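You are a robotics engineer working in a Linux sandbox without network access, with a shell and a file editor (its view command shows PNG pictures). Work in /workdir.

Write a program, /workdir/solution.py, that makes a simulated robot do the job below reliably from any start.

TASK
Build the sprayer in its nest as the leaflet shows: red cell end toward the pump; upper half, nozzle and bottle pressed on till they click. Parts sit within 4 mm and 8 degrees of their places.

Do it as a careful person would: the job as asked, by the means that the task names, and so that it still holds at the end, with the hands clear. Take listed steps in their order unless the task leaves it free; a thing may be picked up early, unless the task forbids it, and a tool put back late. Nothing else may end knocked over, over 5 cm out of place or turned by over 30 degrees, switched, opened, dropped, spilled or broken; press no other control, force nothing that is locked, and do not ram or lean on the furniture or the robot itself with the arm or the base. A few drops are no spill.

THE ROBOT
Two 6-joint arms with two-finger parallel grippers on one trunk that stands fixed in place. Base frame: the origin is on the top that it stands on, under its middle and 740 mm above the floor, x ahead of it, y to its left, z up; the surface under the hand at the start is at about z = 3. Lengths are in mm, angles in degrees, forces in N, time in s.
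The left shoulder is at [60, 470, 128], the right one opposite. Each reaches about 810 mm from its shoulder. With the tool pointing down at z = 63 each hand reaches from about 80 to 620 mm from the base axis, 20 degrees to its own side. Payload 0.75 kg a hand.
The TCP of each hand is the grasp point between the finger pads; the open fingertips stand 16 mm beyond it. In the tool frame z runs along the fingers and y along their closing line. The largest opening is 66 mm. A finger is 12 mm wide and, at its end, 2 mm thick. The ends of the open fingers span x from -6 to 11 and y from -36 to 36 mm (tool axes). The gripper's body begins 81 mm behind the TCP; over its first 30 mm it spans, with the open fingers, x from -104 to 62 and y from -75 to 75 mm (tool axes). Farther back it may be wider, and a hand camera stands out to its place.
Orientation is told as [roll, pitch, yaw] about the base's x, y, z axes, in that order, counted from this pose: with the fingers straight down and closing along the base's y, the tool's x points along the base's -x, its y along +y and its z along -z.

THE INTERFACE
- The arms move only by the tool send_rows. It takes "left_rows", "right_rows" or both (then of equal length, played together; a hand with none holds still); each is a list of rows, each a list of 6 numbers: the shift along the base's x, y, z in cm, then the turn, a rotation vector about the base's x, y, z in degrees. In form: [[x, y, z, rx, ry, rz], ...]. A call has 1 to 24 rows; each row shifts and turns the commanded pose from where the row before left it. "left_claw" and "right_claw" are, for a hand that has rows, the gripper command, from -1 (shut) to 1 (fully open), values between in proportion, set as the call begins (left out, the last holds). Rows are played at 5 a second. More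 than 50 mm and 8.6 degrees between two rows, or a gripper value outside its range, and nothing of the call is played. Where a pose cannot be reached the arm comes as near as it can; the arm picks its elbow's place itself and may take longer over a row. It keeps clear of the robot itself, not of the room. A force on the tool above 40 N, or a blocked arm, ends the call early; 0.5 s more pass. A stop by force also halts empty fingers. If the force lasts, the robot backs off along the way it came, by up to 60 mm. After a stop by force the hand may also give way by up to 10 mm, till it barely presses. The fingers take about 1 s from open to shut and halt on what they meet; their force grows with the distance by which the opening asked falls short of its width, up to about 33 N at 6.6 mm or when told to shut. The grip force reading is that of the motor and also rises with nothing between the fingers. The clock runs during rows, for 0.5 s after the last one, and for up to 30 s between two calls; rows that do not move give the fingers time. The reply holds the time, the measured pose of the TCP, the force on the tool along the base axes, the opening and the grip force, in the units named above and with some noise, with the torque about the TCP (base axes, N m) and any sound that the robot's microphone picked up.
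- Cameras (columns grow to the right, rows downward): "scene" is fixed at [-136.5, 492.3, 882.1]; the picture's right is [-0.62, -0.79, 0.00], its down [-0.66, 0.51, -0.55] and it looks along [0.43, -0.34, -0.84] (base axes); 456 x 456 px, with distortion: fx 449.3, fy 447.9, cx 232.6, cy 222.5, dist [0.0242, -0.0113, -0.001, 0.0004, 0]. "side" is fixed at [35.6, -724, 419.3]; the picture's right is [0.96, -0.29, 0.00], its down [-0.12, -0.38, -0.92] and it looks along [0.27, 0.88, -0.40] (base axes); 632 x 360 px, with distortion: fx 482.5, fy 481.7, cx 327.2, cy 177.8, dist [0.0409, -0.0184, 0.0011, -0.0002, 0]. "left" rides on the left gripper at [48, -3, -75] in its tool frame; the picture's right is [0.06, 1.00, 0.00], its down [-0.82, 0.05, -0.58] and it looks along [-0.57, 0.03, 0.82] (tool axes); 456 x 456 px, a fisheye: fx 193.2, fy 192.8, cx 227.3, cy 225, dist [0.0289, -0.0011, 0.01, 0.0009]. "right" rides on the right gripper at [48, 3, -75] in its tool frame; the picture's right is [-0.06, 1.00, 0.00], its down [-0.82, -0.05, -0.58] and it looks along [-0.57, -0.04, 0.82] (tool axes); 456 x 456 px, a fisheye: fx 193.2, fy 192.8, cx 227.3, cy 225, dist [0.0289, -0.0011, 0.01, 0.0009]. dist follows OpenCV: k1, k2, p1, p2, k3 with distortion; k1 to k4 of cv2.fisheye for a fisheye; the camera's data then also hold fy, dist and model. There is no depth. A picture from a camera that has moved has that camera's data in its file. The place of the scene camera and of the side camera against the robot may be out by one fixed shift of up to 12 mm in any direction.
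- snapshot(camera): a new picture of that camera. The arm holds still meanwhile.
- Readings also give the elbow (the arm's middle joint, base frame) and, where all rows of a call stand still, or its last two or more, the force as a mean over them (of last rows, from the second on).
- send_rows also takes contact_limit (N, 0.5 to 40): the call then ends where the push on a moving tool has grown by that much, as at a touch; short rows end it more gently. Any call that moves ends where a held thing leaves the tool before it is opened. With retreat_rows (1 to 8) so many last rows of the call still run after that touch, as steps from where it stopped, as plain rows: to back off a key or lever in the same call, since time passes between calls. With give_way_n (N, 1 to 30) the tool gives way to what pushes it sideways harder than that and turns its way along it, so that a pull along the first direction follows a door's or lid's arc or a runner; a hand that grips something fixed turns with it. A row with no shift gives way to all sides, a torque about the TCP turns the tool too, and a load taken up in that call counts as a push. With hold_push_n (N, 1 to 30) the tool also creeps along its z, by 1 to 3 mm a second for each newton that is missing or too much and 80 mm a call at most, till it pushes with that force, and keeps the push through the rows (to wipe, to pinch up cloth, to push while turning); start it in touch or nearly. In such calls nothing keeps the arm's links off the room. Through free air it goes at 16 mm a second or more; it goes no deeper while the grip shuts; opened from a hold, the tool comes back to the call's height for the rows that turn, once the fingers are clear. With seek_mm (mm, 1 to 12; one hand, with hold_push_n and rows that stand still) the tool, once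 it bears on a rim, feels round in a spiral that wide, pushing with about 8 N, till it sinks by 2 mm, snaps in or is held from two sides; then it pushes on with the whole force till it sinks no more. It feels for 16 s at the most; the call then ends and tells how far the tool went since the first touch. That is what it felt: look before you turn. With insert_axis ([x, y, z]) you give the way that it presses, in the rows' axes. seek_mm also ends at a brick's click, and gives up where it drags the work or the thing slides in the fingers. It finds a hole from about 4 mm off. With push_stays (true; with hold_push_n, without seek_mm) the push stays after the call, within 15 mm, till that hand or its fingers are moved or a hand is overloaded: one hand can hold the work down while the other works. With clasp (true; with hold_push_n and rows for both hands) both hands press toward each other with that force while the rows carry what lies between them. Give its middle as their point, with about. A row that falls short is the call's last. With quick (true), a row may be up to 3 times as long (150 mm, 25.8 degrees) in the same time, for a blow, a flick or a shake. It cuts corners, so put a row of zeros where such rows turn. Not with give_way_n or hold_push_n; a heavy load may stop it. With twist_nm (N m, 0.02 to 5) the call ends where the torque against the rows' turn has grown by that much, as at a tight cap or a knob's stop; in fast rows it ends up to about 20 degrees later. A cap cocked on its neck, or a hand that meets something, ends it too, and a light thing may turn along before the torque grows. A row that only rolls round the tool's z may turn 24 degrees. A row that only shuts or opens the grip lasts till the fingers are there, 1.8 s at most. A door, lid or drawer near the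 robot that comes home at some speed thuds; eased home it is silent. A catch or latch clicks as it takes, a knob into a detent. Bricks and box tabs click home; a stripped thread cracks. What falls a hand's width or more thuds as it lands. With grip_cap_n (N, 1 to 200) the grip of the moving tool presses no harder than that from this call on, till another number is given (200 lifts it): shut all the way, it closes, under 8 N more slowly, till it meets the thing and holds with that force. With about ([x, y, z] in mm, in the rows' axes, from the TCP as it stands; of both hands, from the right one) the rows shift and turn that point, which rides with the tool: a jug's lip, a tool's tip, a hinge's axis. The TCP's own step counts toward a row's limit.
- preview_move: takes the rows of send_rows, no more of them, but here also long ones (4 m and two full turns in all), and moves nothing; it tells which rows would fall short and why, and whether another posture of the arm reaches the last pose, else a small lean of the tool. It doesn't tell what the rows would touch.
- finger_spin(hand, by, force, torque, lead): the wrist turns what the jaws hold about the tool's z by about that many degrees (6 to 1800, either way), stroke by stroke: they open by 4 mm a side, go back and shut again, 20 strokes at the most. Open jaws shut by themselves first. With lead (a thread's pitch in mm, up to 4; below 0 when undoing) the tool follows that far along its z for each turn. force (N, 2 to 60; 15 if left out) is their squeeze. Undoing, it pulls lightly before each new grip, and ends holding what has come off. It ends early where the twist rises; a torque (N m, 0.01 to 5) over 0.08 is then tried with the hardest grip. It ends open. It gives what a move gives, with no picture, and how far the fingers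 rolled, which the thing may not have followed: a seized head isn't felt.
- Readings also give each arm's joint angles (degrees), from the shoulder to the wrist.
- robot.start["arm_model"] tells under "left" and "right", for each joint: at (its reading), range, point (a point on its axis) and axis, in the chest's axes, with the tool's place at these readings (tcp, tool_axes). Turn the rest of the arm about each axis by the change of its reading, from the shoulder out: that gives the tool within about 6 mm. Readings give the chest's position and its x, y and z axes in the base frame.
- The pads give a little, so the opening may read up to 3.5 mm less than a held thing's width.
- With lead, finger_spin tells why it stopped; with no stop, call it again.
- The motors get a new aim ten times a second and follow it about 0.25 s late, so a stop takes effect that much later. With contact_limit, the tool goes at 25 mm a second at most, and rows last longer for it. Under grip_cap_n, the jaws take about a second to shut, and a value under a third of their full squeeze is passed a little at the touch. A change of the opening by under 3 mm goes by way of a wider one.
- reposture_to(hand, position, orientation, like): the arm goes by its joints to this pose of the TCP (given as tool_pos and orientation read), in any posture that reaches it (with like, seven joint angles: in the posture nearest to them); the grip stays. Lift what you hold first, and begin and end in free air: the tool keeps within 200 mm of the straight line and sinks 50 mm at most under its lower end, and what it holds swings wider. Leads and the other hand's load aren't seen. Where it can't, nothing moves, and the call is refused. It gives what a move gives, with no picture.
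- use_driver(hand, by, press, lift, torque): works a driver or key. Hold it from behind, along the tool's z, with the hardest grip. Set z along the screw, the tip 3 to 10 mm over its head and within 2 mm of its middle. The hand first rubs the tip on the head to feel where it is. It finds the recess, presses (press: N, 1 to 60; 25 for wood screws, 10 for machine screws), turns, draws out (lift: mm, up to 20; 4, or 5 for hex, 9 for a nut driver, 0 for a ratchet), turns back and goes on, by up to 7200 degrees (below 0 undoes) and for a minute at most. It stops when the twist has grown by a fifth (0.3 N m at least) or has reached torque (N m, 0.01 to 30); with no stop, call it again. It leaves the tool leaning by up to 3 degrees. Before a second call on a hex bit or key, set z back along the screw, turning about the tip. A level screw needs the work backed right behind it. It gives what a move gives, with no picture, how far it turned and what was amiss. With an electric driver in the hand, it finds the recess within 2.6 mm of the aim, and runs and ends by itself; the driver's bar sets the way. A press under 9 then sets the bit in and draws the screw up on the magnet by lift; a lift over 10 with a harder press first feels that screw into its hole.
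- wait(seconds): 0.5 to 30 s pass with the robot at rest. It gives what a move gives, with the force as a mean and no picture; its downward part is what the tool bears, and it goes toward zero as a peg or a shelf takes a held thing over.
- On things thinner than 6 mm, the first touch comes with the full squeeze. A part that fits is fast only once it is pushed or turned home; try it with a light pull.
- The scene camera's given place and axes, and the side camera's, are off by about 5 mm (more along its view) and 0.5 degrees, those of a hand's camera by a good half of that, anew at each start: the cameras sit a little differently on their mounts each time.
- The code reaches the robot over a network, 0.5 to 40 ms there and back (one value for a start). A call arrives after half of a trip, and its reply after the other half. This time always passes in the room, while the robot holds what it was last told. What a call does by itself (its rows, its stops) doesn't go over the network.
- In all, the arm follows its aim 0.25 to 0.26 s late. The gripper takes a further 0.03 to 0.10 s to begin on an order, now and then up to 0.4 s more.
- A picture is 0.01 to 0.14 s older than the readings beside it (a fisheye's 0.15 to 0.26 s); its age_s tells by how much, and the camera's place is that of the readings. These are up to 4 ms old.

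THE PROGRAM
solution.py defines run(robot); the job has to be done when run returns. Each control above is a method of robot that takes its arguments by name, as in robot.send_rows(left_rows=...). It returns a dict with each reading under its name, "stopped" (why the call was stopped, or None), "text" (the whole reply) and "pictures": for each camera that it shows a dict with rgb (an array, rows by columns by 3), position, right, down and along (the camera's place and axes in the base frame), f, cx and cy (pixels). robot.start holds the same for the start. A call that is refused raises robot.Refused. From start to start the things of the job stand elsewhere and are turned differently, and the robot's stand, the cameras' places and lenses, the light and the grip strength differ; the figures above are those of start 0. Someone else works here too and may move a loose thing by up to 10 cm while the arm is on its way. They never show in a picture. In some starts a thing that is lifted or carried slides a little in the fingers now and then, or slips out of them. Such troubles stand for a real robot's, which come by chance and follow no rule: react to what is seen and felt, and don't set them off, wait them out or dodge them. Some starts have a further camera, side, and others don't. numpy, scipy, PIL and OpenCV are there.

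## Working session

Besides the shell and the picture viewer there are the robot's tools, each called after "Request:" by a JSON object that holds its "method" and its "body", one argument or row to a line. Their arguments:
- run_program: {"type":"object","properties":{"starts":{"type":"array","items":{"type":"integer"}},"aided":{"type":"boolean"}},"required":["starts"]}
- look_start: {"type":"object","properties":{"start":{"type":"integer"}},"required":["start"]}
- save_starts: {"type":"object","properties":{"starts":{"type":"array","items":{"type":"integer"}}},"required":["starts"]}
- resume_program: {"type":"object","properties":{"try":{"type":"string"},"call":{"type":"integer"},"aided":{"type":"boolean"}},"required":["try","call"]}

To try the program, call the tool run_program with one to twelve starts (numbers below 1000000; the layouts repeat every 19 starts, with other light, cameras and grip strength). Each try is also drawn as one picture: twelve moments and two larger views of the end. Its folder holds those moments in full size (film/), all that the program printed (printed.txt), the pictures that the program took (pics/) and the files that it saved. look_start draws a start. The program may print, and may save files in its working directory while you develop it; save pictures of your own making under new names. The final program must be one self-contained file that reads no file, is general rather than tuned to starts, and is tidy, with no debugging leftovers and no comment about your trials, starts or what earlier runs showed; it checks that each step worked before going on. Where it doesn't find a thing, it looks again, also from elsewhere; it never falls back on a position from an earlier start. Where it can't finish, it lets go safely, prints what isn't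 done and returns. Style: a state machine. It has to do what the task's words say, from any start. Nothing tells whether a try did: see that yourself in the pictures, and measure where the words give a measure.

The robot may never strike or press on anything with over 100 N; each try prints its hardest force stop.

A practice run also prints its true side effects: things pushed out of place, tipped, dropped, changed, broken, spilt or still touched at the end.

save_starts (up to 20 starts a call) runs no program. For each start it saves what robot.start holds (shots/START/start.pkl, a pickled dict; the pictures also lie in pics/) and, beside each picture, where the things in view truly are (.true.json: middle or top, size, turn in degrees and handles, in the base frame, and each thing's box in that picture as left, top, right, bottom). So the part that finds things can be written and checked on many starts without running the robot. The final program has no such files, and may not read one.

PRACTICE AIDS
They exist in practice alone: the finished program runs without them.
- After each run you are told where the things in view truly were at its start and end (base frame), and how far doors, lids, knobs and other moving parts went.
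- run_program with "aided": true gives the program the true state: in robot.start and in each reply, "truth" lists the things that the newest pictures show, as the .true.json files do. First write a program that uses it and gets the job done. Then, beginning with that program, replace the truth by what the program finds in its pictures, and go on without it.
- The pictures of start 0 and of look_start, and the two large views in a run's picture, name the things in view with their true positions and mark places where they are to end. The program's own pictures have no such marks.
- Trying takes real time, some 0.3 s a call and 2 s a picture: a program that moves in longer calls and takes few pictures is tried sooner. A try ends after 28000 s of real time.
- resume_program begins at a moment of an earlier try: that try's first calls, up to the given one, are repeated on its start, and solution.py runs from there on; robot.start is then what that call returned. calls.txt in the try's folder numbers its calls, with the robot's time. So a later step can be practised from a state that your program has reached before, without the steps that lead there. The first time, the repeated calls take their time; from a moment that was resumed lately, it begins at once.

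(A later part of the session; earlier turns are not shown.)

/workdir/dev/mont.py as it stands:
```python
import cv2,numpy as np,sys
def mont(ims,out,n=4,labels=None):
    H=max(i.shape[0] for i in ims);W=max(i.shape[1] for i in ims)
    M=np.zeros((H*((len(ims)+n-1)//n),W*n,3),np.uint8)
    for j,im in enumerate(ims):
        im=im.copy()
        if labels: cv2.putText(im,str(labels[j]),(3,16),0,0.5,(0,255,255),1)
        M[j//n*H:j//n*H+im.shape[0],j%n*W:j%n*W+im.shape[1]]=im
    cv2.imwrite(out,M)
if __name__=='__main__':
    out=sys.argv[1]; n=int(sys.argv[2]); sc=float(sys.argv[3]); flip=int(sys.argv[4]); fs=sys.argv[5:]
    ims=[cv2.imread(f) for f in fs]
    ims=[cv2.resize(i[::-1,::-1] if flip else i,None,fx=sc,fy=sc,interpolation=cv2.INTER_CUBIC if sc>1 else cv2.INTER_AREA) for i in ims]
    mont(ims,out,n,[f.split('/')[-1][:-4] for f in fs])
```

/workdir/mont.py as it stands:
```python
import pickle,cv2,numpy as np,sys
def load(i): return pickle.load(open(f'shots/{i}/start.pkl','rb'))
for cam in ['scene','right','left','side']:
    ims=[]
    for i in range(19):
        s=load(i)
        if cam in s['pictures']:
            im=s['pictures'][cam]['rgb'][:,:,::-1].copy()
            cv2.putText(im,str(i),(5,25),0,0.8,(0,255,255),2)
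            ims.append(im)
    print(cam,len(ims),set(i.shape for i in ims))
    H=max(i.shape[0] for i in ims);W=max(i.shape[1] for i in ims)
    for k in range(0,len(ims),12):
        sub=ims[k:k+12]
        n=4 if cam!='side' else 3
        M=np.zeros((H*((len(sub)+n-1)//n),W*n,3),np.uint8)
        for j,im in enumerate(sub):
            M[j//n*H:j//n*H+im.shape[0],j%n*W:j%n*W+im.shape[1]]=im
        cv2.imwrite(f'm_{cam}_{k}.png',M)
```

```bash
cd /workdir; cat src/g_job.py; cat dev/devlog.py
```

```text
# ---------------------------------------------------------------- the job

class Job(Bench):
    """The state machine. Each state is a method that gives the next one, or raises Trouble."""

    PATIENCE = 3

    def __init__(self, robot):
        super().__init__(robot)
        self.thing, self.arm, self.parking = self.nest, None, None
        self.setbacks, self.inspected, self.done = {}, False, False

    def run(self, state=None):
        state = state or self.take_bearings
        while state:
            dbg('STATE', state.__name__, self.thing.name, 'call', len(self.robot.log) - 1)  #DEV
            checkpoint(self, state.__name__)  #DEV
            try:
                state = state()
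            except (Trouble, self.robot.Refused) as trouble:
                print('Setback:', trouble)
                dbg('SETBACK', trouble)  #DEV
                self.setbacks[self.thing] = self.setbacks.get(self.thing, 0) + 1
                state = None if state == self.withdraw else self.recover
                if state and self.setbacks[self.thing] > self.PATIENCE:
                    state = self.withdraw

    # ---- where things belong

    def target(self, thing):
        housing = self.lower.pose if self.lower in self.seated and thing is not self.lower else self.nest.pose @ HOUSING_IN_NEST
        return housing @ thing.part.seat

    def offset(self, thing):
        """How far a part is from its place, along and about its own axes."""
        return gap(inv(self.target(thing)) @ thing.pose, np.eye(4)) * thing.freedom

    def sits(self, thing, slack=0.0):
        """Whether a part lies in its place and is down in its seat."""
        off = self.offset(thing)
        dbg('   offset', thing.name, off.round(1), self.robot.rel(thing.name))  #DEV
        aside, proud, askew = {self.lower: (4.5, 1.5, 2), self.upper: (2, 3.2, 1.5)}.get(thing, (2.5, 0.9, 5))
        if thing.part.drop:
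            aside, proud = 3, 2
        return norm(off[:2]) < aside + slack and off[2] < proud + slack and norm(off[3:]) < askew + slack

    def patch(self, thing, pose, margin):
        """Points that cover the ground under a thing and a margin round it."""
        low, high = thing.shape.points.min(0) - margin, thing.shape.points.max(0) + margin
        spread = [np.linspace(low[k], high[k], int((high[k] - low[k]) / 6) + 2) for k in range(3)]
        grid = np.stack(np.meshgrid(*spread), -1).reshape(-1, 3)
        return np.unique((carry(pose, grid) * [1, 1, 0] / 6).round(), axis=0) * 6

    def in_the_way(self, thing):
        return self.relief(self.patch(thing, thing.pose, 20), [(LOWER, self.target(self.lower))]).max() > 0

    def free_places(self, thing):
        """Poses in which a part can be put down on level ground, clear of everything else; the nearest first."""
        bodies = [(other.shape, other.pose) for other in self.others(thing) + [self.nest]] + [(LOWER, self.target(self.lower))]
        spots = [carry(self.nest.own, (x, y, 0)) for x in range(-200, 261, 25) for y in range(-150, 451, 25)]
        spots.sort(key=lambda spot: norm(spot - self.nest.own[:3, 3]) + 0.5 * norm(spot - thing.pose[:3, 3]))
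        aim = heading(self.target(thing))
        for spot in spots:
            if np.ptp(self.relief(spot + box(-18, 18, -18, 18, 0, 0), bodies)) < 0.5:
                for yaw in (aim, aim + 90, aim - 90, heading(thing.pose)):
                    pose = frame(spot, (0, 0, yaw)) @ thing.part.rests[0]
                    points = self.patch(thing, pose, 22)
                    ground = self.relief(points, bodies)
                    if np.ptp(ground) < 0.5 and ground[0] < 10 and not self.intrusion(points):
                        yield raised(pose, ground[0])

    # ---- states

    def take_bearings(self):
        """Calibrate both hand cameras on their fingers and on the nest."""
        views = {}
        for arm in self.arms:
            arm.sync()
            views[arm] = arm.snap()
            while not self.calibrate(arm, views[arm]):
                arm.go(moved(arm.pose(), (-40, 0, 0)), still=3, opening=66)
                views[arm] = arm.snap()
        for arm in reversed(self.arms):
            inward = -np.sign(arm.pivots[0, 1])
            for y in (-130, 0, -250, 100):
                if self.orient(arm, views[arm]):
                    break
                self.travel(arm, frame((self.nest.own[0, 3] + 20 if self.nest.known else 240, inward * y, 200)) @ DOWN)
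                views[arm] = arm.snap()
        if not self.nest.known:
            print('The nest was not found.')
            return self.withdraw
        for thing in self.things.values():
            thing.own = self.nest.own @ frame((0, 280 * (thing in (self.lower, self.upper)), 0))
            if thing.part.stock is not None:
                self.world.suppose(thing, self.nest.own @ thing.part.stock, (1, 1, 0.3, 0.5, 0.5, 1))
        return self.choose

    def choose(self):
        """Take the leaflet's next part; but first clear the nest, and look the inside over before it is closed."""
        latched = [thing for thing in self.seated if thing is self.upper or thing.part.entry is not None]
        if self.world.clicks < len(latched):
            return self.press
        todo = [thing for thing in self.things.values() if thing not in self.seated]
        if not todo:
            return self.review
        self.thing, self.parking = todo[0], None
        if self.thing is self.upper and not self.inspected:
            return self.inspect
        if self.thing is self.lower and self.lower.known:
            for thing in (self.things['cell'], self.things['pump']):
                if not thing.known or self.in_the_way(thing):
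                    self.thing = thing
                    return self.move_aside if thing.known else self.find
        return self.fetch if self.thing.known else self.find

    def find(self):
        if self.search(self.thing):
            return self.choose
        print('The %s was not found.' % self.thing.name)
        return self.withdraw

    def fetch(self):
        """Pick the part up for its seat."""
        thing = self.thing
        way = self.plan(thing, thing.pose, self.target(thing))
        if way is None:
            return self.move_aside
        self.arm = way[0]
        self.pinch(thing, *way)
        self.lift(self.arm)
        self.watch(self.arm)
        return self.lay if thing.part.entry is None else self.push

    def move_aside(self):
        """Pick the part up for a free place from which it can go on to its seat."""
        thing = self.thing
        for _, pose in zip(range(60), self.free_places(thing)):
            way = self.plan(thing, pose, self.target(thing)) and self.plan(thing, thing.pose, pose)
            if way:
                self.arm, self.parking = way[0], pose
                self.pinch(thing, *way)
                self.lift(self.arm)
                self.watch(self.arm)
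                return self.park
        print('The %s lies where no hand can take it.' % thing.name)
        return self.withdraw

    def park(self):
        """Put the held part down at its free place."""
        arm, thing = self.arm, self.thing

        def tool(height):
            return raised(self.parking, height) @ inv(thing.own)
        self.travel(arm, tool(25))
        self.watch(arm)
        arm.go(tool(6), 10, still=2)
        arm.settle(tool(6), 1.5)
        arm.touch_down(12, 3)
        arm.ease()
        self.let_go(arm)
        return self.choose

    def lay(self):
        """Lower the held part into its seat; where it does not go down, lift it, look and try again."""
        arm, thing, part = self.arm, self.thing, self.thing.part

        def tool(height):
            return raised(self.target(thing), height) @ inv(thing.own)
        half = thing in (self.lower, self.upper)
        self.travel(arm, tool(part.free + 22))
        lookout = self.post_lookout(arm, self.target(thing)) if half else None
        if lookout:
            self.world.loosen(thing, np.full(6, 1.5))
        self.watch(arm, lookout)
        arm.go(tool(part.free + 8), 15, still=1)
        weight = (1, 1, 0.25, *[1.3 if half else 0.2] * 3)
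        for _ in range(6):
            arm.go(tool(part.free), 10, still=2)
            self.watch(arm, lookout)
            if part.drop:
                arm.settle(tool(part.free), 0.8)
                arm.go(tool(part.drop), 4, still=1, learn=0.3)
                self.let_go(arm, 2.5)
                self.world.suppose(thing, self.target(thing), (2, 2, 2, 2, 2, 3))
                return self.check
            if half:
                arm.settle(tool(part.free), 1.5, weight)
                arm.go(moved(tool(0), arm.sweep(8)), 5, still=2, learn=0.3)
                self.watch(arm, lookout)
            arm.settle(moved(tool(0), arm.sweep(8 if half else 6)), 0.6 if half else 0.45, weight)
            arm.touch_down(13, 5)
            self.jostle()
            self.watch(arm, lookout)
            if self.sits(thing):
                arm.ease()
                self.let_go(arm)
                return self.check
        raise Trouble('the %s does not go down into its seat' % thing.name)

    def check(self):
        """See that the part that was let go lies in its seat."""
        thing = self.thing
        self.jostle()
        if thing not in self.look(self.arm, thing):
            thing.known = False
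            raise Trouble('the %s is not in its seat' % thing.name)
        if not self.sits(thing, 0.4):
            raise Trouble('the %s lies badly in its seat' % thing.name)
        self.seated.append(thing)
        if thing is self.upper:
            self.upper.known, self.lower.shape = False, CLOSED
        return self.choose

    def inspect(self):
        """See that all inner parts still lie in their seats."""
        inner = self.seated[1:]
        arm, view = self.peer(carry(self.lower.pose, (-35, 10, 0)), 190)
        for thing in inner:
            self.world.loosen(thing, np.full(6, 0.7))
        seen = self.study(arm, view, *inner)
        for thing in inner:
            if thing not in seen or not self.sits(thing, 2):
                dbg('   INSPECT FAIL', thing.name)  #DEV
        self.inspected = True
        return self.choose

    def press(self):
        """Press the upper half down with shut fingertips till it clicks."""
        self.thing, before = self.upper, self.world.clicks
        for point in PRESS_POINTS:
            spot = self.lower.pose @ frame(point)
            holds = [spin(z=yaw) @ DOWN @ frame((-3, 0, -15.4)) for yaw in (0, 45, -45, 90, -90)]
            ways = [(arm, hold) for hold in holds for arm in sorted(self.arms, key=lambda arm: arm is not self.arm)
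                    if arm.posture(spot @ hold, 5) is not None and not self.cramped(spot @ hold)]
            if not ways:
                continue
            self.arm, hold = ways[0]
            self.travel(self.arm, raised(spot @ hold, 25), opening=0)
            self.arm.play([], 4)
            self.jostle()
            self.look(self.arm)
            tool = self.lower.pose @ frame(point) @ hold
            self.arm.go(moved(tool, self.arm.sweep(6)), 8, still=2)
            self.arm.settle(moved(tool, self.arm.sweep(6)), 1.5)
            self.arm.touch_down(14, 16, lambda: self.world.clicks > before)
            self.arm.go(raised(tool, 25), 8, learn=0)
            if self.world.clicks > before:
                return self.choose
        raise Trouble('the upper half does not click')

    def push(self):
        """Push the held nozzle or bottle on till it clicks."""
        arm, thing, part = self.arm, self.thing, self.thing.part

        def tool(back, height=0.0):
            return raised(self.target(thing) @ frame(-part.entry * back), height) @ inv(thing.own)

        def depth():
            return -self.offset(thing)[:3] @ part.entry
        self.travel(arm, tool(part.free, 30))
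        self.watch(arm)
        arm.go(tool(part.free, 8), 10, still=2)
        self.watch(arm)
        arm.settle(tool(part.free, 8), 1)
        for _ in range(4):
            arm.go(tool(part.free), 4, still=2, learn=0.3)
            self.watch(arm)
            arm.settle(tool(part.free), 0.6, (1, 1, 1, 0.4, 0.4, 0.4))
            self.sits(thing)  #DEV
            lowest = self.world.clicks
            for back in np.linspace(part.free, 3, int(part.free / 4) + 1)[1:]:
                arm.go(tool(back), 5, still=2, learn=0.3)
                dbg('   push', self.offset(thing).round(1), arm.force.round(1))  #DEV
            way, idle = self.target(thing)[:3, :3] @ part.entry, arm.force
            for _ in range(11):
                lowest = min(lowest, self.world.clicks)
                if self.world.clicks > lowest or (idle - arm.force) @ way > 12 or depth() < -8:
                    break
                arm.lean(2 * way)
                dbg('   push', self.offset(thing).round(1), arm.force.round(1))  #DEV
            self.jostle()
            if self.world.clicks > lowest:
                return self.release
        raise Trouble('the %s does not click' % thing.name)

    def release(self):
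        """Let go of the nozzle or bottle, with the sprayer drawn back to the middle of the nest."""
        arm, thing = self.arm, self.thing
        arm.ease()
        self.watch(arm)
        way = self.target(thing)[:3, :3] @ thing.part.entry
        overshoot = gap(self.lower.pose, self.nest.pose @ HOUSING_IN_NEST)[:3] @ way
        dbg('   overshoot', overshoot)  #DEV
        if overshoot > 1.5:
            arm.go(moved(arm.pose(), -way * overshoot), 2, still=2, learn=0)
        self.let_go(arm)
        self.seated.append(thing)
        self.world.loosen(self.lower, (2, 2, 0.1, 0.1, 0.1, 0.7))
        self.look(arm, thing)
        self.sits(thing)  #DEV
        return self.choose

    def review(self):
        """Look the finished sprayer over."""
        outer = [self.things['nozzle'], self.things['bottle']]
        arm, view = self.peer(carry(self.lower.pose, (-40, -30, 0)), 200)
        for thing in outer + [self.lower]:
            self.world.loosen(thing, (1.5, 1.5, 0.1, 0.1, 0.1, 0.5))
        seen = self.study(arm, view, *outer)
        self.done = all([thing in seen and self.sits(thing, 1) for thing in outer + [self.lower]])
        return self.withdraw

    def recover(self):
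        """Get the hands free of whatever went wrong, and go on from what is left."""
        for arm in self.arms:
            arm.play([], 3)
            if arm.held and arm.opening < arm.grip.width - 4.2:
                self.world.suppose(arm.held, arm.held.pose, np.ones(6))
                arm.held.known, arm.held = False, None
            if arm.pose()[2, 3] < 70:
                arm.follow(arm.line(arm.q, self.above(arm, arm.pose(), 75), 8), still=2, learn=0)
        if self.arm and self.arm.held:
            if self.parking is not None:
                return self.park
            return self.lay if self.thing.part.entry is None else self.push
        return self.choose

    def withdraw(self):
        """Put down what is held, take both hands away and say what is not done."""
        todo = [name for name, thing in self.things.items() if thing not in self.seated]
        print('The sprayer is built.' if self.done else 'Not done: ' + (', '.join(todo) or 'not all parts hold or sit well'))
        for arm in self.arms:
            if arm.held:
                pose = next(self.free_places(arm.held))
                self.travel(arm, raised(pose, 20) @ inv(arm.held.own))
                arm.touch_down(30, 3)
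                self.let_go(arm)
        for arm in self.arms:
            self.send_home(arm)
        return None

import pickle, os, time, glob, sys, traceback
np.set_printoptions(precision=2, suppress=True, linewidth=200)
DBG = [None]
def dbg(*a):
    if DBG[0] is None: print(*a)
    elif DBG[0]: print(*a, file=DBG[0]); DBG[0].flush()
class Log:
    def __init__(s, robot):
        s._r = robot; s.start = robot.start; s.Refused = robot.Refused; s.log = [('start', {}, s._strip(robot.start))]; s.marks = {}; s.cps = {}
    def _strip(s, r):
        r = dict(r); r['pictures'] = {c: dict(p) for c, p in r.get('pictures', {}).items()}; return r
    def __getattr__(s, name):
        def f(**kw):
            r = getattr(s._r, name)(**kw); s.log.append((name, kw, s._strip(r))); return r
        return f
    def note(s, view): s.marks[len(s.log) - 1] = (view.marks, view.pose.copy())
    def truth(s, name=None):
        T = {}
        for l in s.log:
            for t in (l[2] or {}).get('truth', []): T[t['name']] = t
        return T if name is None else T.get(TRUE[name])
    def rel(s, name):
        x = s.truth(name)
        return '' if not x else ('T %s %s %s %s' % (x['centre'], x['yaw'], x['tilt'], x['foot_top_z'])).replace('.0', '')
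    def save(s):
        pickle.dump(s.log, open('log.pkl', 'wb')); pickle.dump(s.marks, open('marks.pkl', 'wb')); pickle.dump(s.cps, open('cps.pkl', 'wb'))
TRUE = {'lower half': 'lower housing half', 'upper half': 'upper housing half', 'cell': 'purple battery cell', 'pump': 'sprayer pump', 'collar': 'flanged bottle collar', 'muzzle plate': 'muzzle plate', 'switch panel': 'black-keyed switch panel', 'nozzle': 'spray nozzle', 'bottle': 'sprayer bottle'}
ARMKEYS = ('q', 'aim', 'sag', 'error', 'mount', 'told_mount', 'opening', 'force')
def _enc(b, v):
    if isinstance(v, Thing): return ('T', v.name)
    if isinstance(v, Arm): return ('A', v.side)
    if isinstance(v, list): return ('L', [_enc(b, x) for x in v])
    if isinstance(v, dict): return ('D', [(_enc(b, k), _enc(b, x)) for k, x in v.items()])
    return ('V', v.copy() if isinstance(v, np.ndarray) else v)
def _dec(b, e):
    k, v = e
    if k == 'T': return next(t for t in b.world.things if t.name == v)
    if k == 'A': return next(a for a in b.arms if a.side == v)
    if k == 'L': return [_dec(b, x) for x in v]
    if k == 'D': return {_dec(b, p): _dec(b, q) for p, q in v}
    return v
def checkpoint(b, tag):
    if not hasattr(b.robot, 'cps'): return
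    b.robot.cps[len(b.robot.log) - 1] = dict(tag=tag, cov=b.world.cov.copy(), clicks=b.world.clicks,
        things=[_enc(b, {k: v for k, v in t.__dict__.items() if k not in ('shape', 'part', 'slot')}) for t in b.world.things], closed=b.lower.shape is CLOSED,
        job=_enc(b, {k: v for k, v in b.__dict__.items() if k not in ('robot', 'world', 'arms', 'things')}),
        arms=[({k: getattr(a, k) for k in ARMKEYS}, a.held and (a.held.name, dict(a.grip.__dict__))) for a in b.arms])
def restore(b, d):
    b.world.cov = d['cov'].copy(); b.world.clicks = d['clicks']; b.__dict__.update(_dec(b, d['job']))
    for t, e in zip(b.world.things, d['things']): t.__dict__.update(_dec(b, e))
    b.lower.shape = CLOSED if d['closed'] else LOWER
    for a, (v, held) in zip(b.arms, d['arms']):
        a.__dict__.update(v); a.fingers.shape = finger_shape(a.opening)
        if held: a.held = b.things[held[0]]; a.grip = Grip((0, 0, 0), 1); a.grip.__dict__.update(held[1])
    return getattr(b, d['tag'])
def true_pose(name, x):
    c = np.array(x['centre'], float); yaw = x['yaw']
    if 'half' in name: return frame((c[0], c[1], 20.6 if 'lower' in name else 0), (0, 0, yaw + 90)) @ frame((58.5, 0, 0)) @ spin(y=-2.45 if 'lower' in name else 0)
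    if name == 'cell': return frame(c, (0, 0, yaw + 90))
    if name == 'pump': return frame(c, (0, 0, yaw)) @ frame((-17, 0, 0))
RESUME = None
def run(robot):
    robot = Log(robot); DBG[0] = open('dbg.txt', 'w'); t0 = time.time(); c0 = time.process_time()
    try:
        state = None
        if RESUME:
            d = glob.glob('/workdir/runs/' + RESUME[0])[0]; now = robot.start; old = pickle.load(open(d + '/log.pkl', 'rb')); robot.start = old[0][2]
            robot.log = old[:RESUME[1] + 1]; job = Job(robot); state = restore(job, pickle.load(open(d + '/cps.pkl', 'rb'))[RESUME[1]])
        else: job = Job(robot)
        job.run(state)
    except Exception:
        dbg(traceback.format_exc()); print(traceback.format_exc()[-300:])
    finally:
        dbg('END calls', len(robot.log), 'real', round(time.time() - t0), 'cpu', round(time.process_time() - c0)); robot.save()
```

```bash
cd /workdir; cut -c1-190 runs/032_start20/dbg.txt | grep -v guess | head -90
```

```text
STATE take_bearings nest call 0
   orient right 0.82 0.91 0.84 [285.57 -17.52]
   orient left 0.68 0.93 0.78 [285.83 -20.3 ]
STATE choose nest call 4
STATE find lower half call 4
   look 6 l nest 0.77/0.35
STATE choose lower half call 6
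STATE find cell call 6
   look 9 r nest 1.00/0.60
   look 11 r nest 1.00/0.68
   look 13 r nest 1.00/0.37
   look 15 r nest 1.00/0.57
   look 18 l nest 0.78/0.74
   look 21 r nest 0.99/0.62
   look 23 r nest 0.99/0.63
   look 26 l nest 0.79/0.20
   look 28 l nest 0.67/0.50
   look 30 l nest 0.80/0.63
   look 33 r nest 0.81/0.70
STATE choose cell call 33
STATE fetch lower half call 33
   plan lower half 0.2 left (-66, 74.29599999999999, -6.5) 9 lean 3
   look 35 l lower half 0.86/0.66
   look 37 l lower half 0.70/0.57
   settle 0 [-0.5  0.8 -0.5 -0.1 -0.4 -0.1]
   settle 0 [ 0.3  0.9  0.   0.   0.3 -0.1]
   gripped lower half 34.8 [-0.7  0.3 -0.6  0.1  0.2  0.1]
   look 42 l lower half 0.67/0.47
STATE lay lower half call 42
   look 45 r nest 1.00/0.35 lower half 0.77/0.83
   look 48 r nest 1.00/0.34 lower half 0.79/0.84
   settle 0 [-1.   0.6 -0.6 -0.1  0.4 -0.2]
   look 50 r nest 0.98/0.29 lower half 0.79/0.81
   settle 4 [ 0.3  0.  -0.9 -0.   0.3 -0. ]
   touch 6.1 F -2.8 8.97 lag 1.5
   look 62 r nest 0.97/0.30 lower half 0.92/0.78
   offset lower half [ 0.   0.2  4.  -0.2 -0.9  0.4] T [284, -19, 20] -90 1 [8, 33]
   look 64 r nest 0.99/0.34 lower half 0.89/0.84
   settle 1 [ 0.4  0.4 -1.   0.2 -0.   0. ]
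   look 67 r nest 1.00/0.31 lower half 0.82/0.82
   settle 2 [ 0.2 -0.2  1.4  0.1 -0.3 -0. ]
   touch 2.8 F 1.0 6.76 lag 1.2
   look 73 r nest 1.00/0.30 lower half 0.84/0.79
   offset lower half [ 0.5 -0.1  4.8 -0.8 -0.5  0.3] T [284, -19, 21] -90 2 [7, 34]
   look 75 r nest 0.99/0.32 lower half 0.85/0.86
   settle 0 [-0.4 -0.5  1.1 -0.1  0.4  0.2]
   look 77 r nest 1.00/0.28 lower half 0.79/0.82
   settle 3 [-0.5 -0.3  0.5 -0.1 -0.2  0.1]
   touch 4.1 F 1.3 8.95 lag 1.2
   look 85 r nest 1.00/0.28 lower half 0.84/0.78
   offset lower half [ 0.2 -1.1  4.5 -0.6 -0.6 -0.1] T [284, -19, 20] -90 1 [8, 33]
   look 87 r nest 1.00/0.34 lower half 0.84/0.85
   settle 0 [-0.8 -0.2 -0.5  0.3 -0.1  0.3]
   widened lower half (0.6916666666666667, 0.8)
   look 89 r nest 1.00/0.27 lower half 0.85/0.82
   settle 4 [ 0.3 -0.2 -1.5 -0.2 -0.1  0.1]
   touch 6.9 F -2.6 9.83 lag 1.5
   look 101 r nest 0.98/0.28 lower half 0.83/0.79
   offset lower half [ 1.1  1.5  3.6 -0.1 -0.7  0.9] T [285, -18, 20] -90 2 [7, 34]
   look 103 r nest 0.99/0.34 lower half 0.83/0.84
   settle 0 [ 0.5 -0.7 -0.4 -0.1 -0.1  0.3]
   look 105 r nest 1.00/0.29 lower half 0.78/0.84
   settle 5 [-0.7  0.2  0.4  0.3 -0.   0.1]
   touch 4.0 F -0.7 7.25 lag 1.4
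   look 116 r nest 1.00/0.28 lower half 0.87/0.84
   offset lower half [ 1.1 -2.2  5.7 -1.1 -0.8  0.3] T [285, -21, 22] -90 2 [7, 37]
   look 118 r nest 1.00/0.33 lower half 0.81/0.85
   settle 0 [-0.4 -0.2  0.1  0.1 -0.1  0.2]
   look 120 r nest 1.00/0.30 lower half 0.74/0.82
   settle 4 [ 0.2 -0.6  1.  -0.   0.1  0. ]
   touch 3.4 F -5.0 8.2 lag 1.5
   look 131 r nest 0.98/0.28 lower half 0.85/0.82
   offset lower half [ 1.1 -0.   4.9 -0.4 -0.9  0.4] T [285, -19, 20] -90 1 [8, 33]
SETBACK the lower half does not go down into its seat
STATE recover lower half call 131
STATE lay lower half call 134
   look 137 r nest 1.00/0.32 lower half 0.84/0.82
   look 140 r nest 1.00/0.25 lower half 0.79/0.78
   settle 1 [ 0.1 -1.2  3.4  0.2  0.  -0.2]
   look 143 r nest 1.00/0.21 lower half 0.78/0.79
   settle 1 [0.3 0.5 0.  0.2 0.1 0.1]
   touch 4.7 F 2.1 8.11 lag 1.6
   look 149 r nest 0.98/0.32 lower half 0.77/0.76
   offset lower half [-0.7 -0.1  4.6 -0.8 -0.5  0.4] T [283, -20, 20] -90 1 [8, 33]
   look 151 r nest 1.00/0.24 lower half 0.80/0.77
   settle 0 [ 0.5 -0.9  2.1 -0.2  0.4 -0.1]
   look 153 r nest 1.00/0.21 lower half 0.78/0.81
   settle 5 [-0.4 -0.6 -0.6  0.3  0.2  0. ]
   touch 5.8 F -1.5 6.33 lag 1.6
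   look 166 r nest 1.00/0.26 lower half 0.75/0.78
```

```bash
cd /workdir; cut -c1-190 runs/032_start22/dbg.txt | grep -v guess | head -190; cat dev/show.py dev/calls.py
```

```text
STATE take_bearings nest call 0
   orient right 0.75 0.96 0.81 [195.73 -31.86]
   orient left 0.41 0.9 0.24 [188.71 -29.02]
STATE choose nest call 4
STATE find lower half call 4
   look 7 l nest 0.64/0.76
STATE choose lower half call 7
STATE find cell call 7
   look 10 r nest 0.99/0.59
   look 12 r nest 0.99/0.53
   look 14 r nest 0.97/0.44
   look 16 r nest 0.81/0.48
   look 18 r nest 0.95/0.56
   look 21 l nest 0.82/0.62
   look 24 r nest 0.99/0.49
   look 27 l nest 0.83/0.33
   look 29 l nest 0.77/0.87
   look 31 l nest 0.83/0.23
   look 35 r nest 0.90/0.57
   look 37 r nest 0.50/0.08
STATE choose cell call 37
STATE fetch lower half call 37
   plan lower half 0.1 left (-66, 74.29599999999999, -6.5) 9 lean 3
   look 40 l lower half 0.87/0.67
   look 42 l lower half 0.78/0.63
   settle 1 [-0.1 -0.3 -1.7  0.1  0.5 -0.2]
   settle 2 [ 0.1 -0.4  1.2  0.4  0.  -0.2]
   gripped lower half 34.4 [-0.4 -0.6 -1.  -0.4 -0.   0.1]
   look 50 l lower half 0.70/0.42
STATE lay lower half call 50
   look 53 r nest 0.99/0.30 lower half 0.74/0.74
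   look 56 r nest 0.98/0.28 lower half 0.70/0.78
   settle 0 [-0.1  0.6  0.6  0.   0.1 -0.2]
   look 58 r nest 0.98/0.28 lower half 0.77/0.76
   settle 2 [ 0.3 -0.   1.7 -0.  -0.2  0.1]
   touch 3.9 F -3.6 8.11 lag 1.3
   look 66 r nest 0.95/0.38 lower half 0.67/0.80
   offset lower half [ 0.2 -0.7  3.9 -0.9 -1.2  0.4] T [185, -20, 21] -90 2 [7, 34]
   look 68 r nest 0.98/0.27 lower half 0.75/0.78
   settle 0 [-0.6 -0.6  0.5  0.1  0.3  0. ]
   look 70 r nest 0.97/0.25 lower half 0.69/0.80
   settle 1 [-0.1 -0.4  1.8 -0.1  0.1  0. ]
   touch 5.5 F 1.3 9.8 lag 1.5
   look 78 r nest 0.93/0.37 lower half 0.67/0.73
   offset lower half [ 0.4  0.8  1.7 -0.5 -1.   0.8] T [185, -18, 19] -89 1 [8, 31]
   look 80 r nest 0.82/0.28 lower half 0.69/0.81
   settle 0 [ 0.8 -0.2 -0.9 -0.3  0.3  0.1]
   look 82 r nest 1.00/0.25 lower half 0.70/0.82
   settle 3 [ 0.1 -0.1  1.7  0.4 -0.1 -0. ]
   touch 6.5 F 1.3 11.15 lag 1.3
   look 92 r nest 0.91/0.37 lower half 0.66/0.77
   offset lower half [ 0.4  0.1  1.  -0.9 -0.6  0.6] T [185, -19, 19] -90 0 [8, 29]
STATE check lower half call 96
   look 97 l nest 0.94/0.30 lower half 0.81/0.66
   offset lower half [ 0.6  1.5  1.  -0.3 -0.   0. ] T [185, -19, 18] -90 0 [8, 28]
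STATE choose lower half call 97
STATE fetch cell call 97
   plan cell 0.1 right (0, 0, 0) 9 lean 2
   look 100 r cell 0.71/1.00
   look 102 r cell 0.79/1.00
   settle 0 [ 0.7  0.  -0.  -0.2  1.7 -0.6]
   settle 0 [-0.3 -0.8 -0.1 -0.   0.3  0.3]
   gripped cell 13.1 [-0.  -0.6 -0.4  0.   0.2 -0.5]
   look 107 r cell 0.95/0.61
STATE lay cell call 107
   look 109 r nest 0.92/0.26 lower half 0.73/0.38 cell 0.82/0.62
   look 112 r nest 0.94/0.22 lower half 0.78/0.39 cell 0.92/0.62
   settle 0 [ 0.  -0.4 -1.8  0.   0.3  0.1]
STATE check cell call 116
   look 117 r nest 0.93/0.35 lower half 0.83/0.66 cell 0.75/1.00
   offset cell [ 0.3 -0.7  1.4 -0.   0.2 -0.3] T [146, 61, 23] -91 0 [16, 30]
STATE choose cell call 117
STATE fetch pump call 117
   plan pump 0.2 right (0, 0, 0) 9 lean 2
   look 119 r nest 0.98/0.20 lower half 0.84/0.19 pump 0.88/1.00
   look 121 r nest 0.86/0.16 lower half 0.66/0.17 pump 0.83/1.00
   settle 0 [-0.3  0.7  0.3 -0.1 -0.   0.1]
   settle 4 [-0.3 -0.7 -1.2 -0.3  0.5  0. ]
   gripped pump 23.0 [-0.5 -1.   1.9  0.6 -0.1 -0. ]
   look 130 r nest 0.79/0.18 lower half 0.94/0.18 pump 0.73/0.80
STATE lay pump call 130
   look 133 r nest 0.98/0.21 lower half 0.84/0.53 pump 0.80/0.80
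   look 136 r nest 0.94/0.18 lower half 0.82/0.51 pump 0.76/0.80
   settle 2 [-0.3 -0.5  0.4 -0.2  0.1 -0.1]
STATE check pump call 142
   look 143 r nest 0.95/0.34 lower half 0.73/0.75 pump 0.82/1.00
   offset pump [-0.2  0.3 -0.6 -0.  -0.9  0.1] T [244, -21, 28] -90 0 [16, 40]
STATE choose pump call 143
STATE fetch collar call 143
   plan collar 0.1 right (0, 0, 7) 6 lean 0
   look 145 r nest 0.82/0.38 lower half 0.79/0.40 collar 0.15/1.00
SETBACK the collar is not where it was
STATE recover collar call 145
STATE choose collar call 147
STATE find collar call 147
   look 149 r nest 0.90/0.58 lower half 0.73/0.77
STATE choose collar call 149
STATE fetch collar call 149
   plan collar 0.2 right (0, 0, 7) 6 lean 0
   look 151 r nest 0.92/0.34 lower half 0.70/0.36 collar 0.98/1.00
   look 153 r nest 0.77/0.26 lower half 0.54/0.13 collar 1.00/1.00
   settle 1 [-0.1  0.4 -0.1 -0.2  0.2  0. ]
   settle 0 [-0.9 -0.2 -0.5 -0.4  0.   0.2]
   gripped collar 21.7 [ 0.1  0.8 -0.2 -0.   0.2 -0.2]
   look 159 r nest 0.93/0.24 lower half 0.84/0.20 collar 0.94/0.62
STATE lay collar call 159
   look 162 r nest 0.98/0.22 lower half 0.91/0.44 collar 0.81/0.60
   look 165 r nest 0.98/0.21 lower half 0.74/0.40 collar 0.77/0.61
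   settle 6 [-0.  -0.   0.2  0.4 -0.7 -0.4]
   touch 5.8 F -3.3 7.66 lag 1.0
   look 178 r nest 1.00/0.19 lower half 0.68/0.39 collar 0.73/0.58
   offset collar [ 0.8  0.5 -0.4 -0.   0.6  0.6] T [218, -77, 28] 90 90 [13, 42]
STATE check collar call 182
   look 183 r nest 0.95/0.31 lower half 0.88/0.51 collar 0.92/0.98
   offset collar [ 0.7  0.5  0.  -0.   0.5  0.6] T [218, -77, 28] 90 90 [13, 42]
STATE choose collar call 183
STATE fetch muzzle plate call 183
   plan muzzle plate 0.3 right (0, 0, 11) 7 lean 0
   look 186 r nest 0.72/0.21 lower half 0.70/0.20 muzzle plate 0.11/1.00
SETBACK the muzzle plate is not where it was
STATE recover muzzle plate call 186
STATE choose muzzle plate call 188
STATE find muzzle plate call 188
   look 191 r nest 0.81/0.38 lower half 0.72/0.30
STATE choose muzzle plate call 191
STATE fetch muzzle plate call 191
   plan muzzle plate 0.1 right (0, 0, 11) 7 lean 2
   look 193 r nest 0.98/0.25 muzzle plate 1.00/0.97
   look 195 r nest 0.98/0.18 muzzle plate 0.91/1.00
   settle 1 [-0.1  0.8 -2.5 -0.3 -1.2  0.2]
   settle 0 [ 0.3  0.3  0.6  0.1 -0.2  0.1]
   gripped muzzle plate 4.7 [-0.1 -0.5 -1.2 -0.   0.   0.2]
   look 201 r nest 0.98/0.19 muzzle plate 0.69/0.59
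STATE lay muzzle plate call 201
   look 203 r nest 0.87/0.18 lower half 0.69/0.32 muzzle plate 0.80/0.59
   look 206 r nest 0.87/0.14 lower half 0.73/0.27 muzzle plate 0.83/0.59
   settle 6 [ 0.2  0.4 -0.4  1.   0.  -0.3]
   touch 6.1 F 2.6 10.68 lag 1.3
   look 218 r nest 0.88/0.14 lower half 0.84/0.22 muzzle plate 0.95/0.37
   offset muzzle plate [-0.1 -0.6  0.  -1.1 -0.1  0.8] T [243, -119, 28] 1 90 [10, 45]
STATE check muzzle plate call 222
   look 223 r nest 0.92/0.29 lower half 0.77/0.52 muzzle plate 1.00/0.60
   offset muzzle plate [ 0.1 -0.5  0.3  0.3 -0.2 -0.4] T [243, -119, 28] 1 90 [10, 45]
STATE choose muzzle plate call 223
STATE fetch switch panel call 223
   plan switch panel 0.8 right (0, 0, 11) 7 lean 0
   look 226 r nest 0.83/0.22 lower half 0.72/0.40 switch panel 0.17/1.00
SETBACK the switch panel is not where it was
STATE recover switch panel call 226
STATE choose switch panel call 228
STATE find switch panel call 228
   look 230 r nest 0.95/0.36 lower half 0.51/0.50
STATE choose switch panel call 230
STATE fetch switch panel call 230
   plan switch panel 0.8 right (0, 0, 11) 7 lean 2
   look 232 r nest 0.99/0.29 lower half 0.42/0.23 switch panel 1.00/1.00
   look 234 r nest 0.96/0.23 lower half 0.30/0.18 switch panel 0.96/1.00
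   settle 0 [-0.3  0.1 -0.1 -0.2 -0.8  0. ]
   settle 2 [ 0.1  0.4  0.7 -0.1  0.3  0.2]
   gripped switch panel 4.9 [-0.8  0.5 -1.2  0.   0.1 -0.2]
   look 241 r nest 0.98/0.23 lower half 0.36/0.21 switch panel 0.70/0.56
STATE lay switch panel call 241
   look 243 r nest 0.94/0.12 lower half 0.78/0.48 switch panel 0.86/0.52
   look 246 r nest 1.00/0.10 lower half 0.77/0.40 switch panel 1.00/0.57
   settle 7 [ 0.2 -0.2 -1.7 -0.6  0.5 -0.1]
   touch 4.8 F -0.9 11.18 lag 1.4
   look 258 r nest 1.00/0.09 lower half 0.80/0.34 switch panel 0.97/0.54
   offset switch panel [-0.3  2.2  2.6  1.2 -1.   0.3] T [244, 77, 30] 0 91 [12, 48]
   look 260 r nest 1.00/0.09 lower half 0.79/0.38 switch panel 0.94/0.57
   settle 0 [-0.4  0.  -0.4  1.  -0.2  0.1]
   touch 6.0 F -1.4 13.43 lag 1.5
   look 267 r nest 1.00/0.11 lower half 0.74/0.40 switch panel 0.93/0.52
   offset switch panel [-0.2  0.6  0.1 -0.7 -0.2  0.1] T [244, 75, 28] 0 89 [10, 46]
SETBACK a pose is out of the right arm's reach
STATE recover switch panel call 270
STATE choose switch panel call 273
STATE fetch switch panel call 273
   plan switch panel 0.1 left (0, 0, 11) 7 lean 1
   look 276 l nest 0.95/0.14 lower half 0.82/0.52 switch panel 0.94/0.63
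   look 278 l nest 0.94/0.13 lower half 0.80/0.40 switch panel 1.00/0.57
   settle 2 [ 0.9  0.2  1.  -0.2 -0.6  0.2]
   settle 3 [-0.1 -0.2 -0.  -0.3 -0.3  0.1]
   gripped switch panel 5.2 [-0.2  0.1  0.5  0.3 -0.3  0.3]
   look 288 l nest 1.00/0.10 lower half 0.78/0.38 switch panel 0.97/0.59
STATE lay switch panel call 288
   look 290 l nest 0.97/0.11 lower half 0.86/0.48 switch panel 0.94/0.59
   look 293 l nest 1.00/0.09 lower half 0.80/0.35 switch panel 0.94/0.59
   settle 1 [ 0.3 -0.1 -0.6 -0.2 -0.4  0. ]
   touch 6.0 F 3.0 9.01 lag 1.4
   look 300 l nest 1.00/0.09 lower half 0.84/0.32 switch panel 0.97/0.54
import sys
exec(open('/workdir/dev/use.py').read())
def load(run):
    d=glob.glob(f'/workdir/runs/{run}*')[0]
    return pickle.load(open(d+'/log.pkl','rb')), pickle.load(open(d+'/marks.pkl','rb'))
def pic(L,M,i,sc=1.5,crop=(60,345,70,390),m=True,g=1.0):
    p=list(L[i][2]['pictures'].values())[0]; v=View(p)
    if i in M and m: v.marks=M[i][0]
    im=marks(v,sc,crop,g,raw=p['rgb'].astype(float)); cv2.putText(im,str(i),(3,14),0,.5,(0,255,255),1); return im
if __name__=='__main__':
    L,M=load(sys.argv[1]); ids=[int(a) for a in sys.argv[2].split(',')]
    kw=dict(a.split('=') for a in sys.argv[3:]); kw={k:eval(v) for k,v in kw.items()}; n=kw.pop('n',3)
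    ims=[pic(L,M,i,**kw) for i in ids]
    while len(ims)%n and len(ims)>n: ims.append(0*ims[0])
    cv2.imwrite('/workdir/v.png',np.vstack([np.hstack(ims[i:i+n]) for i in range(0,len(ims),n)]))
import sys,pickle,glob,numpy as np
np.set_printoptions(precision=1,suppress=True,linewidth=200)
L=pickle.load(open(glob.glob(f'/workdir/runs/{sys.argv[1]}*')[0]+'/log.pkl','rb'))
for i in range(int(sys.argv[2]),int(sys.argv[3])):
    n,kw,r=L[i]
    if n!='send_rows': print(i,n); continue
    s='left' if 'left_rows' in kw else 'right'; R=np.array(kw[s+'_rows']); 
    print(i,s[0],len(R),(R.sum(0)*[10,10,10,1,1,1]),'->',np.array(r[s+'_tool_pos']),np.array(r[s+'_joint angles'])[[0,1,3,4,5,6]],'F',np.array(r[s+'_wrist_force']),r[s+'_opening'],r.get('heard') or '',(r['stopped'] or '')[:60])
```

```bash
cd /workdir; cat dev/use.py; python dev/show.py 032_start20 62,85,116 sc=1.6 "crop=(60,345,70,390)" m=False
```

```text
import sys,pickle,glob,os
sys.path.insert(0,'/workdir/dev')
for f in sorted(glob.glob('/workdir/src/[a-h]_*.py')): exec(compile(open(f).read(),f,'exec'))
from mont import mont
np.set_printoptions(precision=2,suppress=True,linewidth=180)
class Fake:
    def __init__(s,start): s.start=start
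def marks(view,sc=2,crop=(0,350,0,456),g=1.0,raw=None):
    im=cv2.resize(np.clip((view.rgb if raw is None else raw)[:,:,::-1]*g,0,255).astype(np.uint8),None,fx=sc,fy=sc,interpolation=cv2.INTER_CUBIC)
    for px,m in getattr(view,'marks',[]):
        for (x,y),e in zip((px+.5)*sc-.5,m):
            cv2.circle(im,(int(round(x)),int(round(y))),1,(0,255,0) if abs(e)<1 else (0,0,255),-1)
    return np.ascontiguousarray(im[int(crop[0]*sc):int(crop[1]*sc),int(crop[2]*sc):int(crop[3]*sc)][::-1,::-1])
def session(*runs):
    out=[]
    for run in runs:
        d=glob.glob(f'/workdir/runs/{run:03d}_*')[0]; L=pickle.load(open(d+'/log.pkl','rb'))
        for tag,side,i,pose,mount,op in pickle.load(open(d+'/shots.pkl','rb')):
            p=L[i][2]['pictures'][side]; v=View(p); v.raw=p['rgb']; v.pose=pose; v.prior=pose.copy(); v.tag=tag; v.id=f'{run}.{i}'; v.mount=mount; v.opening=op; out.append(v)
    return out
def crop(v,centre,half,size=300,g=1.0,up=(0,0,1),fn=None):
    """perspective crop looking at centre, half = mm"""
    eye=v.pose[:3,3]; d=unit(np.asarray(centre,float)-eye); up=np.array(up,float)
    if abs(d@up)>0.95: up=np.array([1.,0,0])
    r=unit(np.cross(d,up)); u=np.cross(r,d); s=(np.arange(size)+.5)/size*2*half-half
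    P=np.asarray(centre,float)+s[None,:,None]*r-s[:,None,None]*u
    im=cv2.remap(v.raw,v.pixels(P).astype(np.float32),None,cv2.INTER_CUBIC); im=np.ascontiguousarray(np.clip(im[:,:,::-1]*g,0,255).astype(np.uint8))
    if fn is not None:
        Q=fn(v)-eye; Q=Q/(Q@d)[:,None]*norm(centre-eye)
        for x,y in np.c_[Q@r+half,half-Q@u]*size/2/half-.5:
            if 0<=x<size-1 and 0<=y<size-1: im[int(round(y)),int(round(x))]=(0,0,255)
    return im
def ortho(v,F,x0,x1,y0,y1,res,g=1.0):
    xs=x1-(np.arange(int((x1-x0)*res))+.5)/res; ys=y1-(np.arange(int((y1-y0)*res))+.5)/res
    X,Y=np.meshgrid(xs,ys,indexing='ij'); P=carry(F,np.stack([X,Y,0*X],-1))
    return np.clip(cv2.remap(v.raw,v.pixels(P).astype(np.float32),None,cv2.INTER_CUBIC)*g,0,255).astype(np.uint8)
from vis0 import grid
```

View /workdir/v.png

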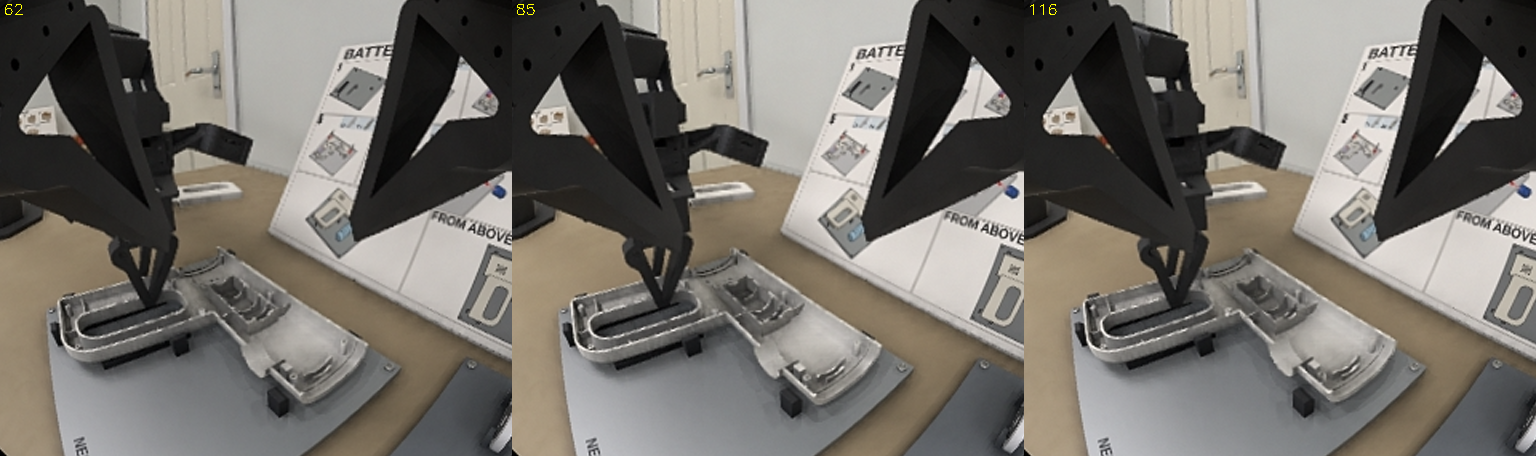

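```bash
cd /workdir; cut -c1-230 runs/032_start24/dbg.txt | grep -v guess | tail -42; cut -c1-190 runs/032_start22/dbg.txt | grep -v guess | sed -n 191,250p | grep -v "settle\|look"
```

```text
   look 346 r nest 1.00/0.29 lower half 0.74/0.79
   offset lower half [ 0.7 -0.7  2.7 -0.2 -0.7  0.6] T [335, 30, 20] -90 1 [8, 32]
   look 348 r nest 1.00/0.23 lower half 0.71/0.78
   settle 0 [ 0.6 -0.9 -0.1  0.3 -0.   0.3]
   look 350 r nest 1.00/0.20 lower half 0.72/0.76
   settle 3 [ 0.4  0.1 -0.4  0.   0.4 -0. ]
   touch 7.3 F -2.7 7.97 lag 1.4
   look 362 r nest 1.00/0.28 lower half 0.74/0.70
   offset lower half [-1.4  0.3  1.4  0.6 -0.7  0.4] T [333, 31, 18] -90 0 [8, 28]
STATE check lower half call 366
   look 367 l nest 0.94/0.36 lower half 0.83/0.68
   offset lower half [-1.1  2.2  1.7 -0.1 -0.3  0.3] T [333, 32, 18] -90 0 [8, 28]
STATE choose lower half call 367
STATE fetch cell call 367
   plan cell 8.5 right (0, 0, 0) 9 lean 39
   look 371 r nest 0.58/0.09 cell 0.00/1.00
SETBACK the cell is not where it was
STATE recover cell call 371
STATE choose cell call 374
STATE find cell call 374
   look 377 r nest 0.87/0.39
STATE choose cell call 377
STATE fetch cell call 377
   plan cell 7.2 right (0, 0, 0) 9 lean 35
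CUT right None ["right hand out of reach, approached as far as the arm can: row 23 (row 23: the arm would meet the robot's body; short by 5.0 mm and 6.0 degrees)"]
SETBACK the right arm was stopped: out of reach
STATE recover cell call 379
STATE choose cell call 381
STATE fetch cell call 381
   plan cell 7.2 right (0, 0, 0) 9 lean 35
   look 383 r cell 1.00/1.00
CUT right None ["right hand out of reach, approached as far as the arm can: row 2 (row 2: the arm would meet the robot's body; short by 7.0 mm and 0.0 degrees)"]
SETBACK the right arm was stopped: out of reach
STATE recover cell call 385
STATE choose cell call 388
STATE fetch cell call 388
   plan cell 7.1 right (0, 0, 0) 9 lean 35
   look 390 r cell 0.98/1.00
CUT right None ["right hand out of reach, approached as far as the arm can: row 2 (row 2: the arm would meet the robot's body; short by 13.0 mm and 0.0 degrees)"]
SETBACK the right arm was stopped: out of reach
STATE withdraw cell call 392
END calls 396 real 332 cpu 22
   offset switch panel [-0.7  0.6  0.5  0.5  0.2 -0. ] T [244, 75, 28] 0 90 [10, 46]
STATE check switch panel call 304
   offset switch panel [-0.3  0.7  1.6  0.5 -0.1 -0. ] T [244, 75, 28] 0 90 [10, 46]
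SETBACK the switch panel lies badly in its seat
STATE recover switch panel call 305
STATE choose switch panel call 307
STATE fetch switch panel call 307
   plan switch panel 0.1 left (0, 0, 11) 7 lean 0
   gripped switch panel 4.9 [ 0.9  0.  -0.3  0.1  0.2  0.2]
STATE lay switch panel call 316
   touch 3.7 F -1.7 6.93 lag 1.3
   offset switch panel [-0.3 -1.8  3.4 -0.4 -0.2 -0.3] T [244, 72, 30] -1 89 [12, 48]
   touch 3.3 F -4.1 6.24 lag 1.3
   offset switch panel [-0.4 -1.4  3.4  0.2 -0.7  0.2] T [244, 73, 30] 0 89 [13, 48]
   touch 4.9 F -3.9 6.27 lag 1.2
   offset switch panel [ 0.3  0.2  1.8  0.6 -0.1  0.2] T [245, 74, 29] -1 90 [11, 47]
   touch 3.1 F 1.2 8.01 lag 1.4
   offset switch panel [-0.2 -1.8  3.2  0.2 -0.2 -0.4] T [244, 72, 30] -1 89 [12, 49]
   touch 5.8 F -2.6 7.07 lag 1.2
   offset switch panel [-0.1  0.3  1.1  0.3 -0.3 -0.1] T [244, 74, 28] -1 90 [10, 47]
   touch 2.7 F 1.2 7.08 lag 1.3
   offset switch panel [-0.3 -1.1  3.3  0.6 -0.3 -0.2] T [244, 73, 30] -1 90 [12, 49]
SETBACK the switch panel does not go down into its seat
STATE withdraw switch panel call 390
   touch 14.8 F 2.0 8.0 lag 1.2
END calls 405 real 369 cpu 26
```

```bash
cd /workdir; grep -l "seek_mm" exp*.py e.py dev/*.py; grep -n "seek_mm\|hold_push" exp*.py dev/*.py | cut -c1-220 | head; grep -l "seek\|felt round" runs/*/printed.txt runs/*/dbg.txt 2>/dev/null | head; cat dev/replay.py
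```

```text
exec(open('/workdir/dev/use.py').read()); exec(open('/workdir/dev/devlog.py').read())
class Replay:
    Refused=KeyError
    def __init__(s,L): s.L=L; s.start=L[0][2]; s.log=L[:1]; s.marks={}
    def note(s,v): s.marks[len(s.log)-1]=(v.marks,v.pose.copy())
    def snapshot(s,camera): return s.log[-1][2]
    def rel(s,n): return ''
def advance(b,i):
    """feed log entry i; gives (arm, view) for a snapshot"""
    R=b.robot; R.log=R.L[:i+1]; name,kw,r=R.L[i]; A={a.side:a for a in b.arms}
    if name=='snapshot': return (A[kw['camera']],A[kw['camera']].snap()) if kw['camera'] in A else None
    for s in A:
        if s+'_rows' in kw: A[s].take(r)
```

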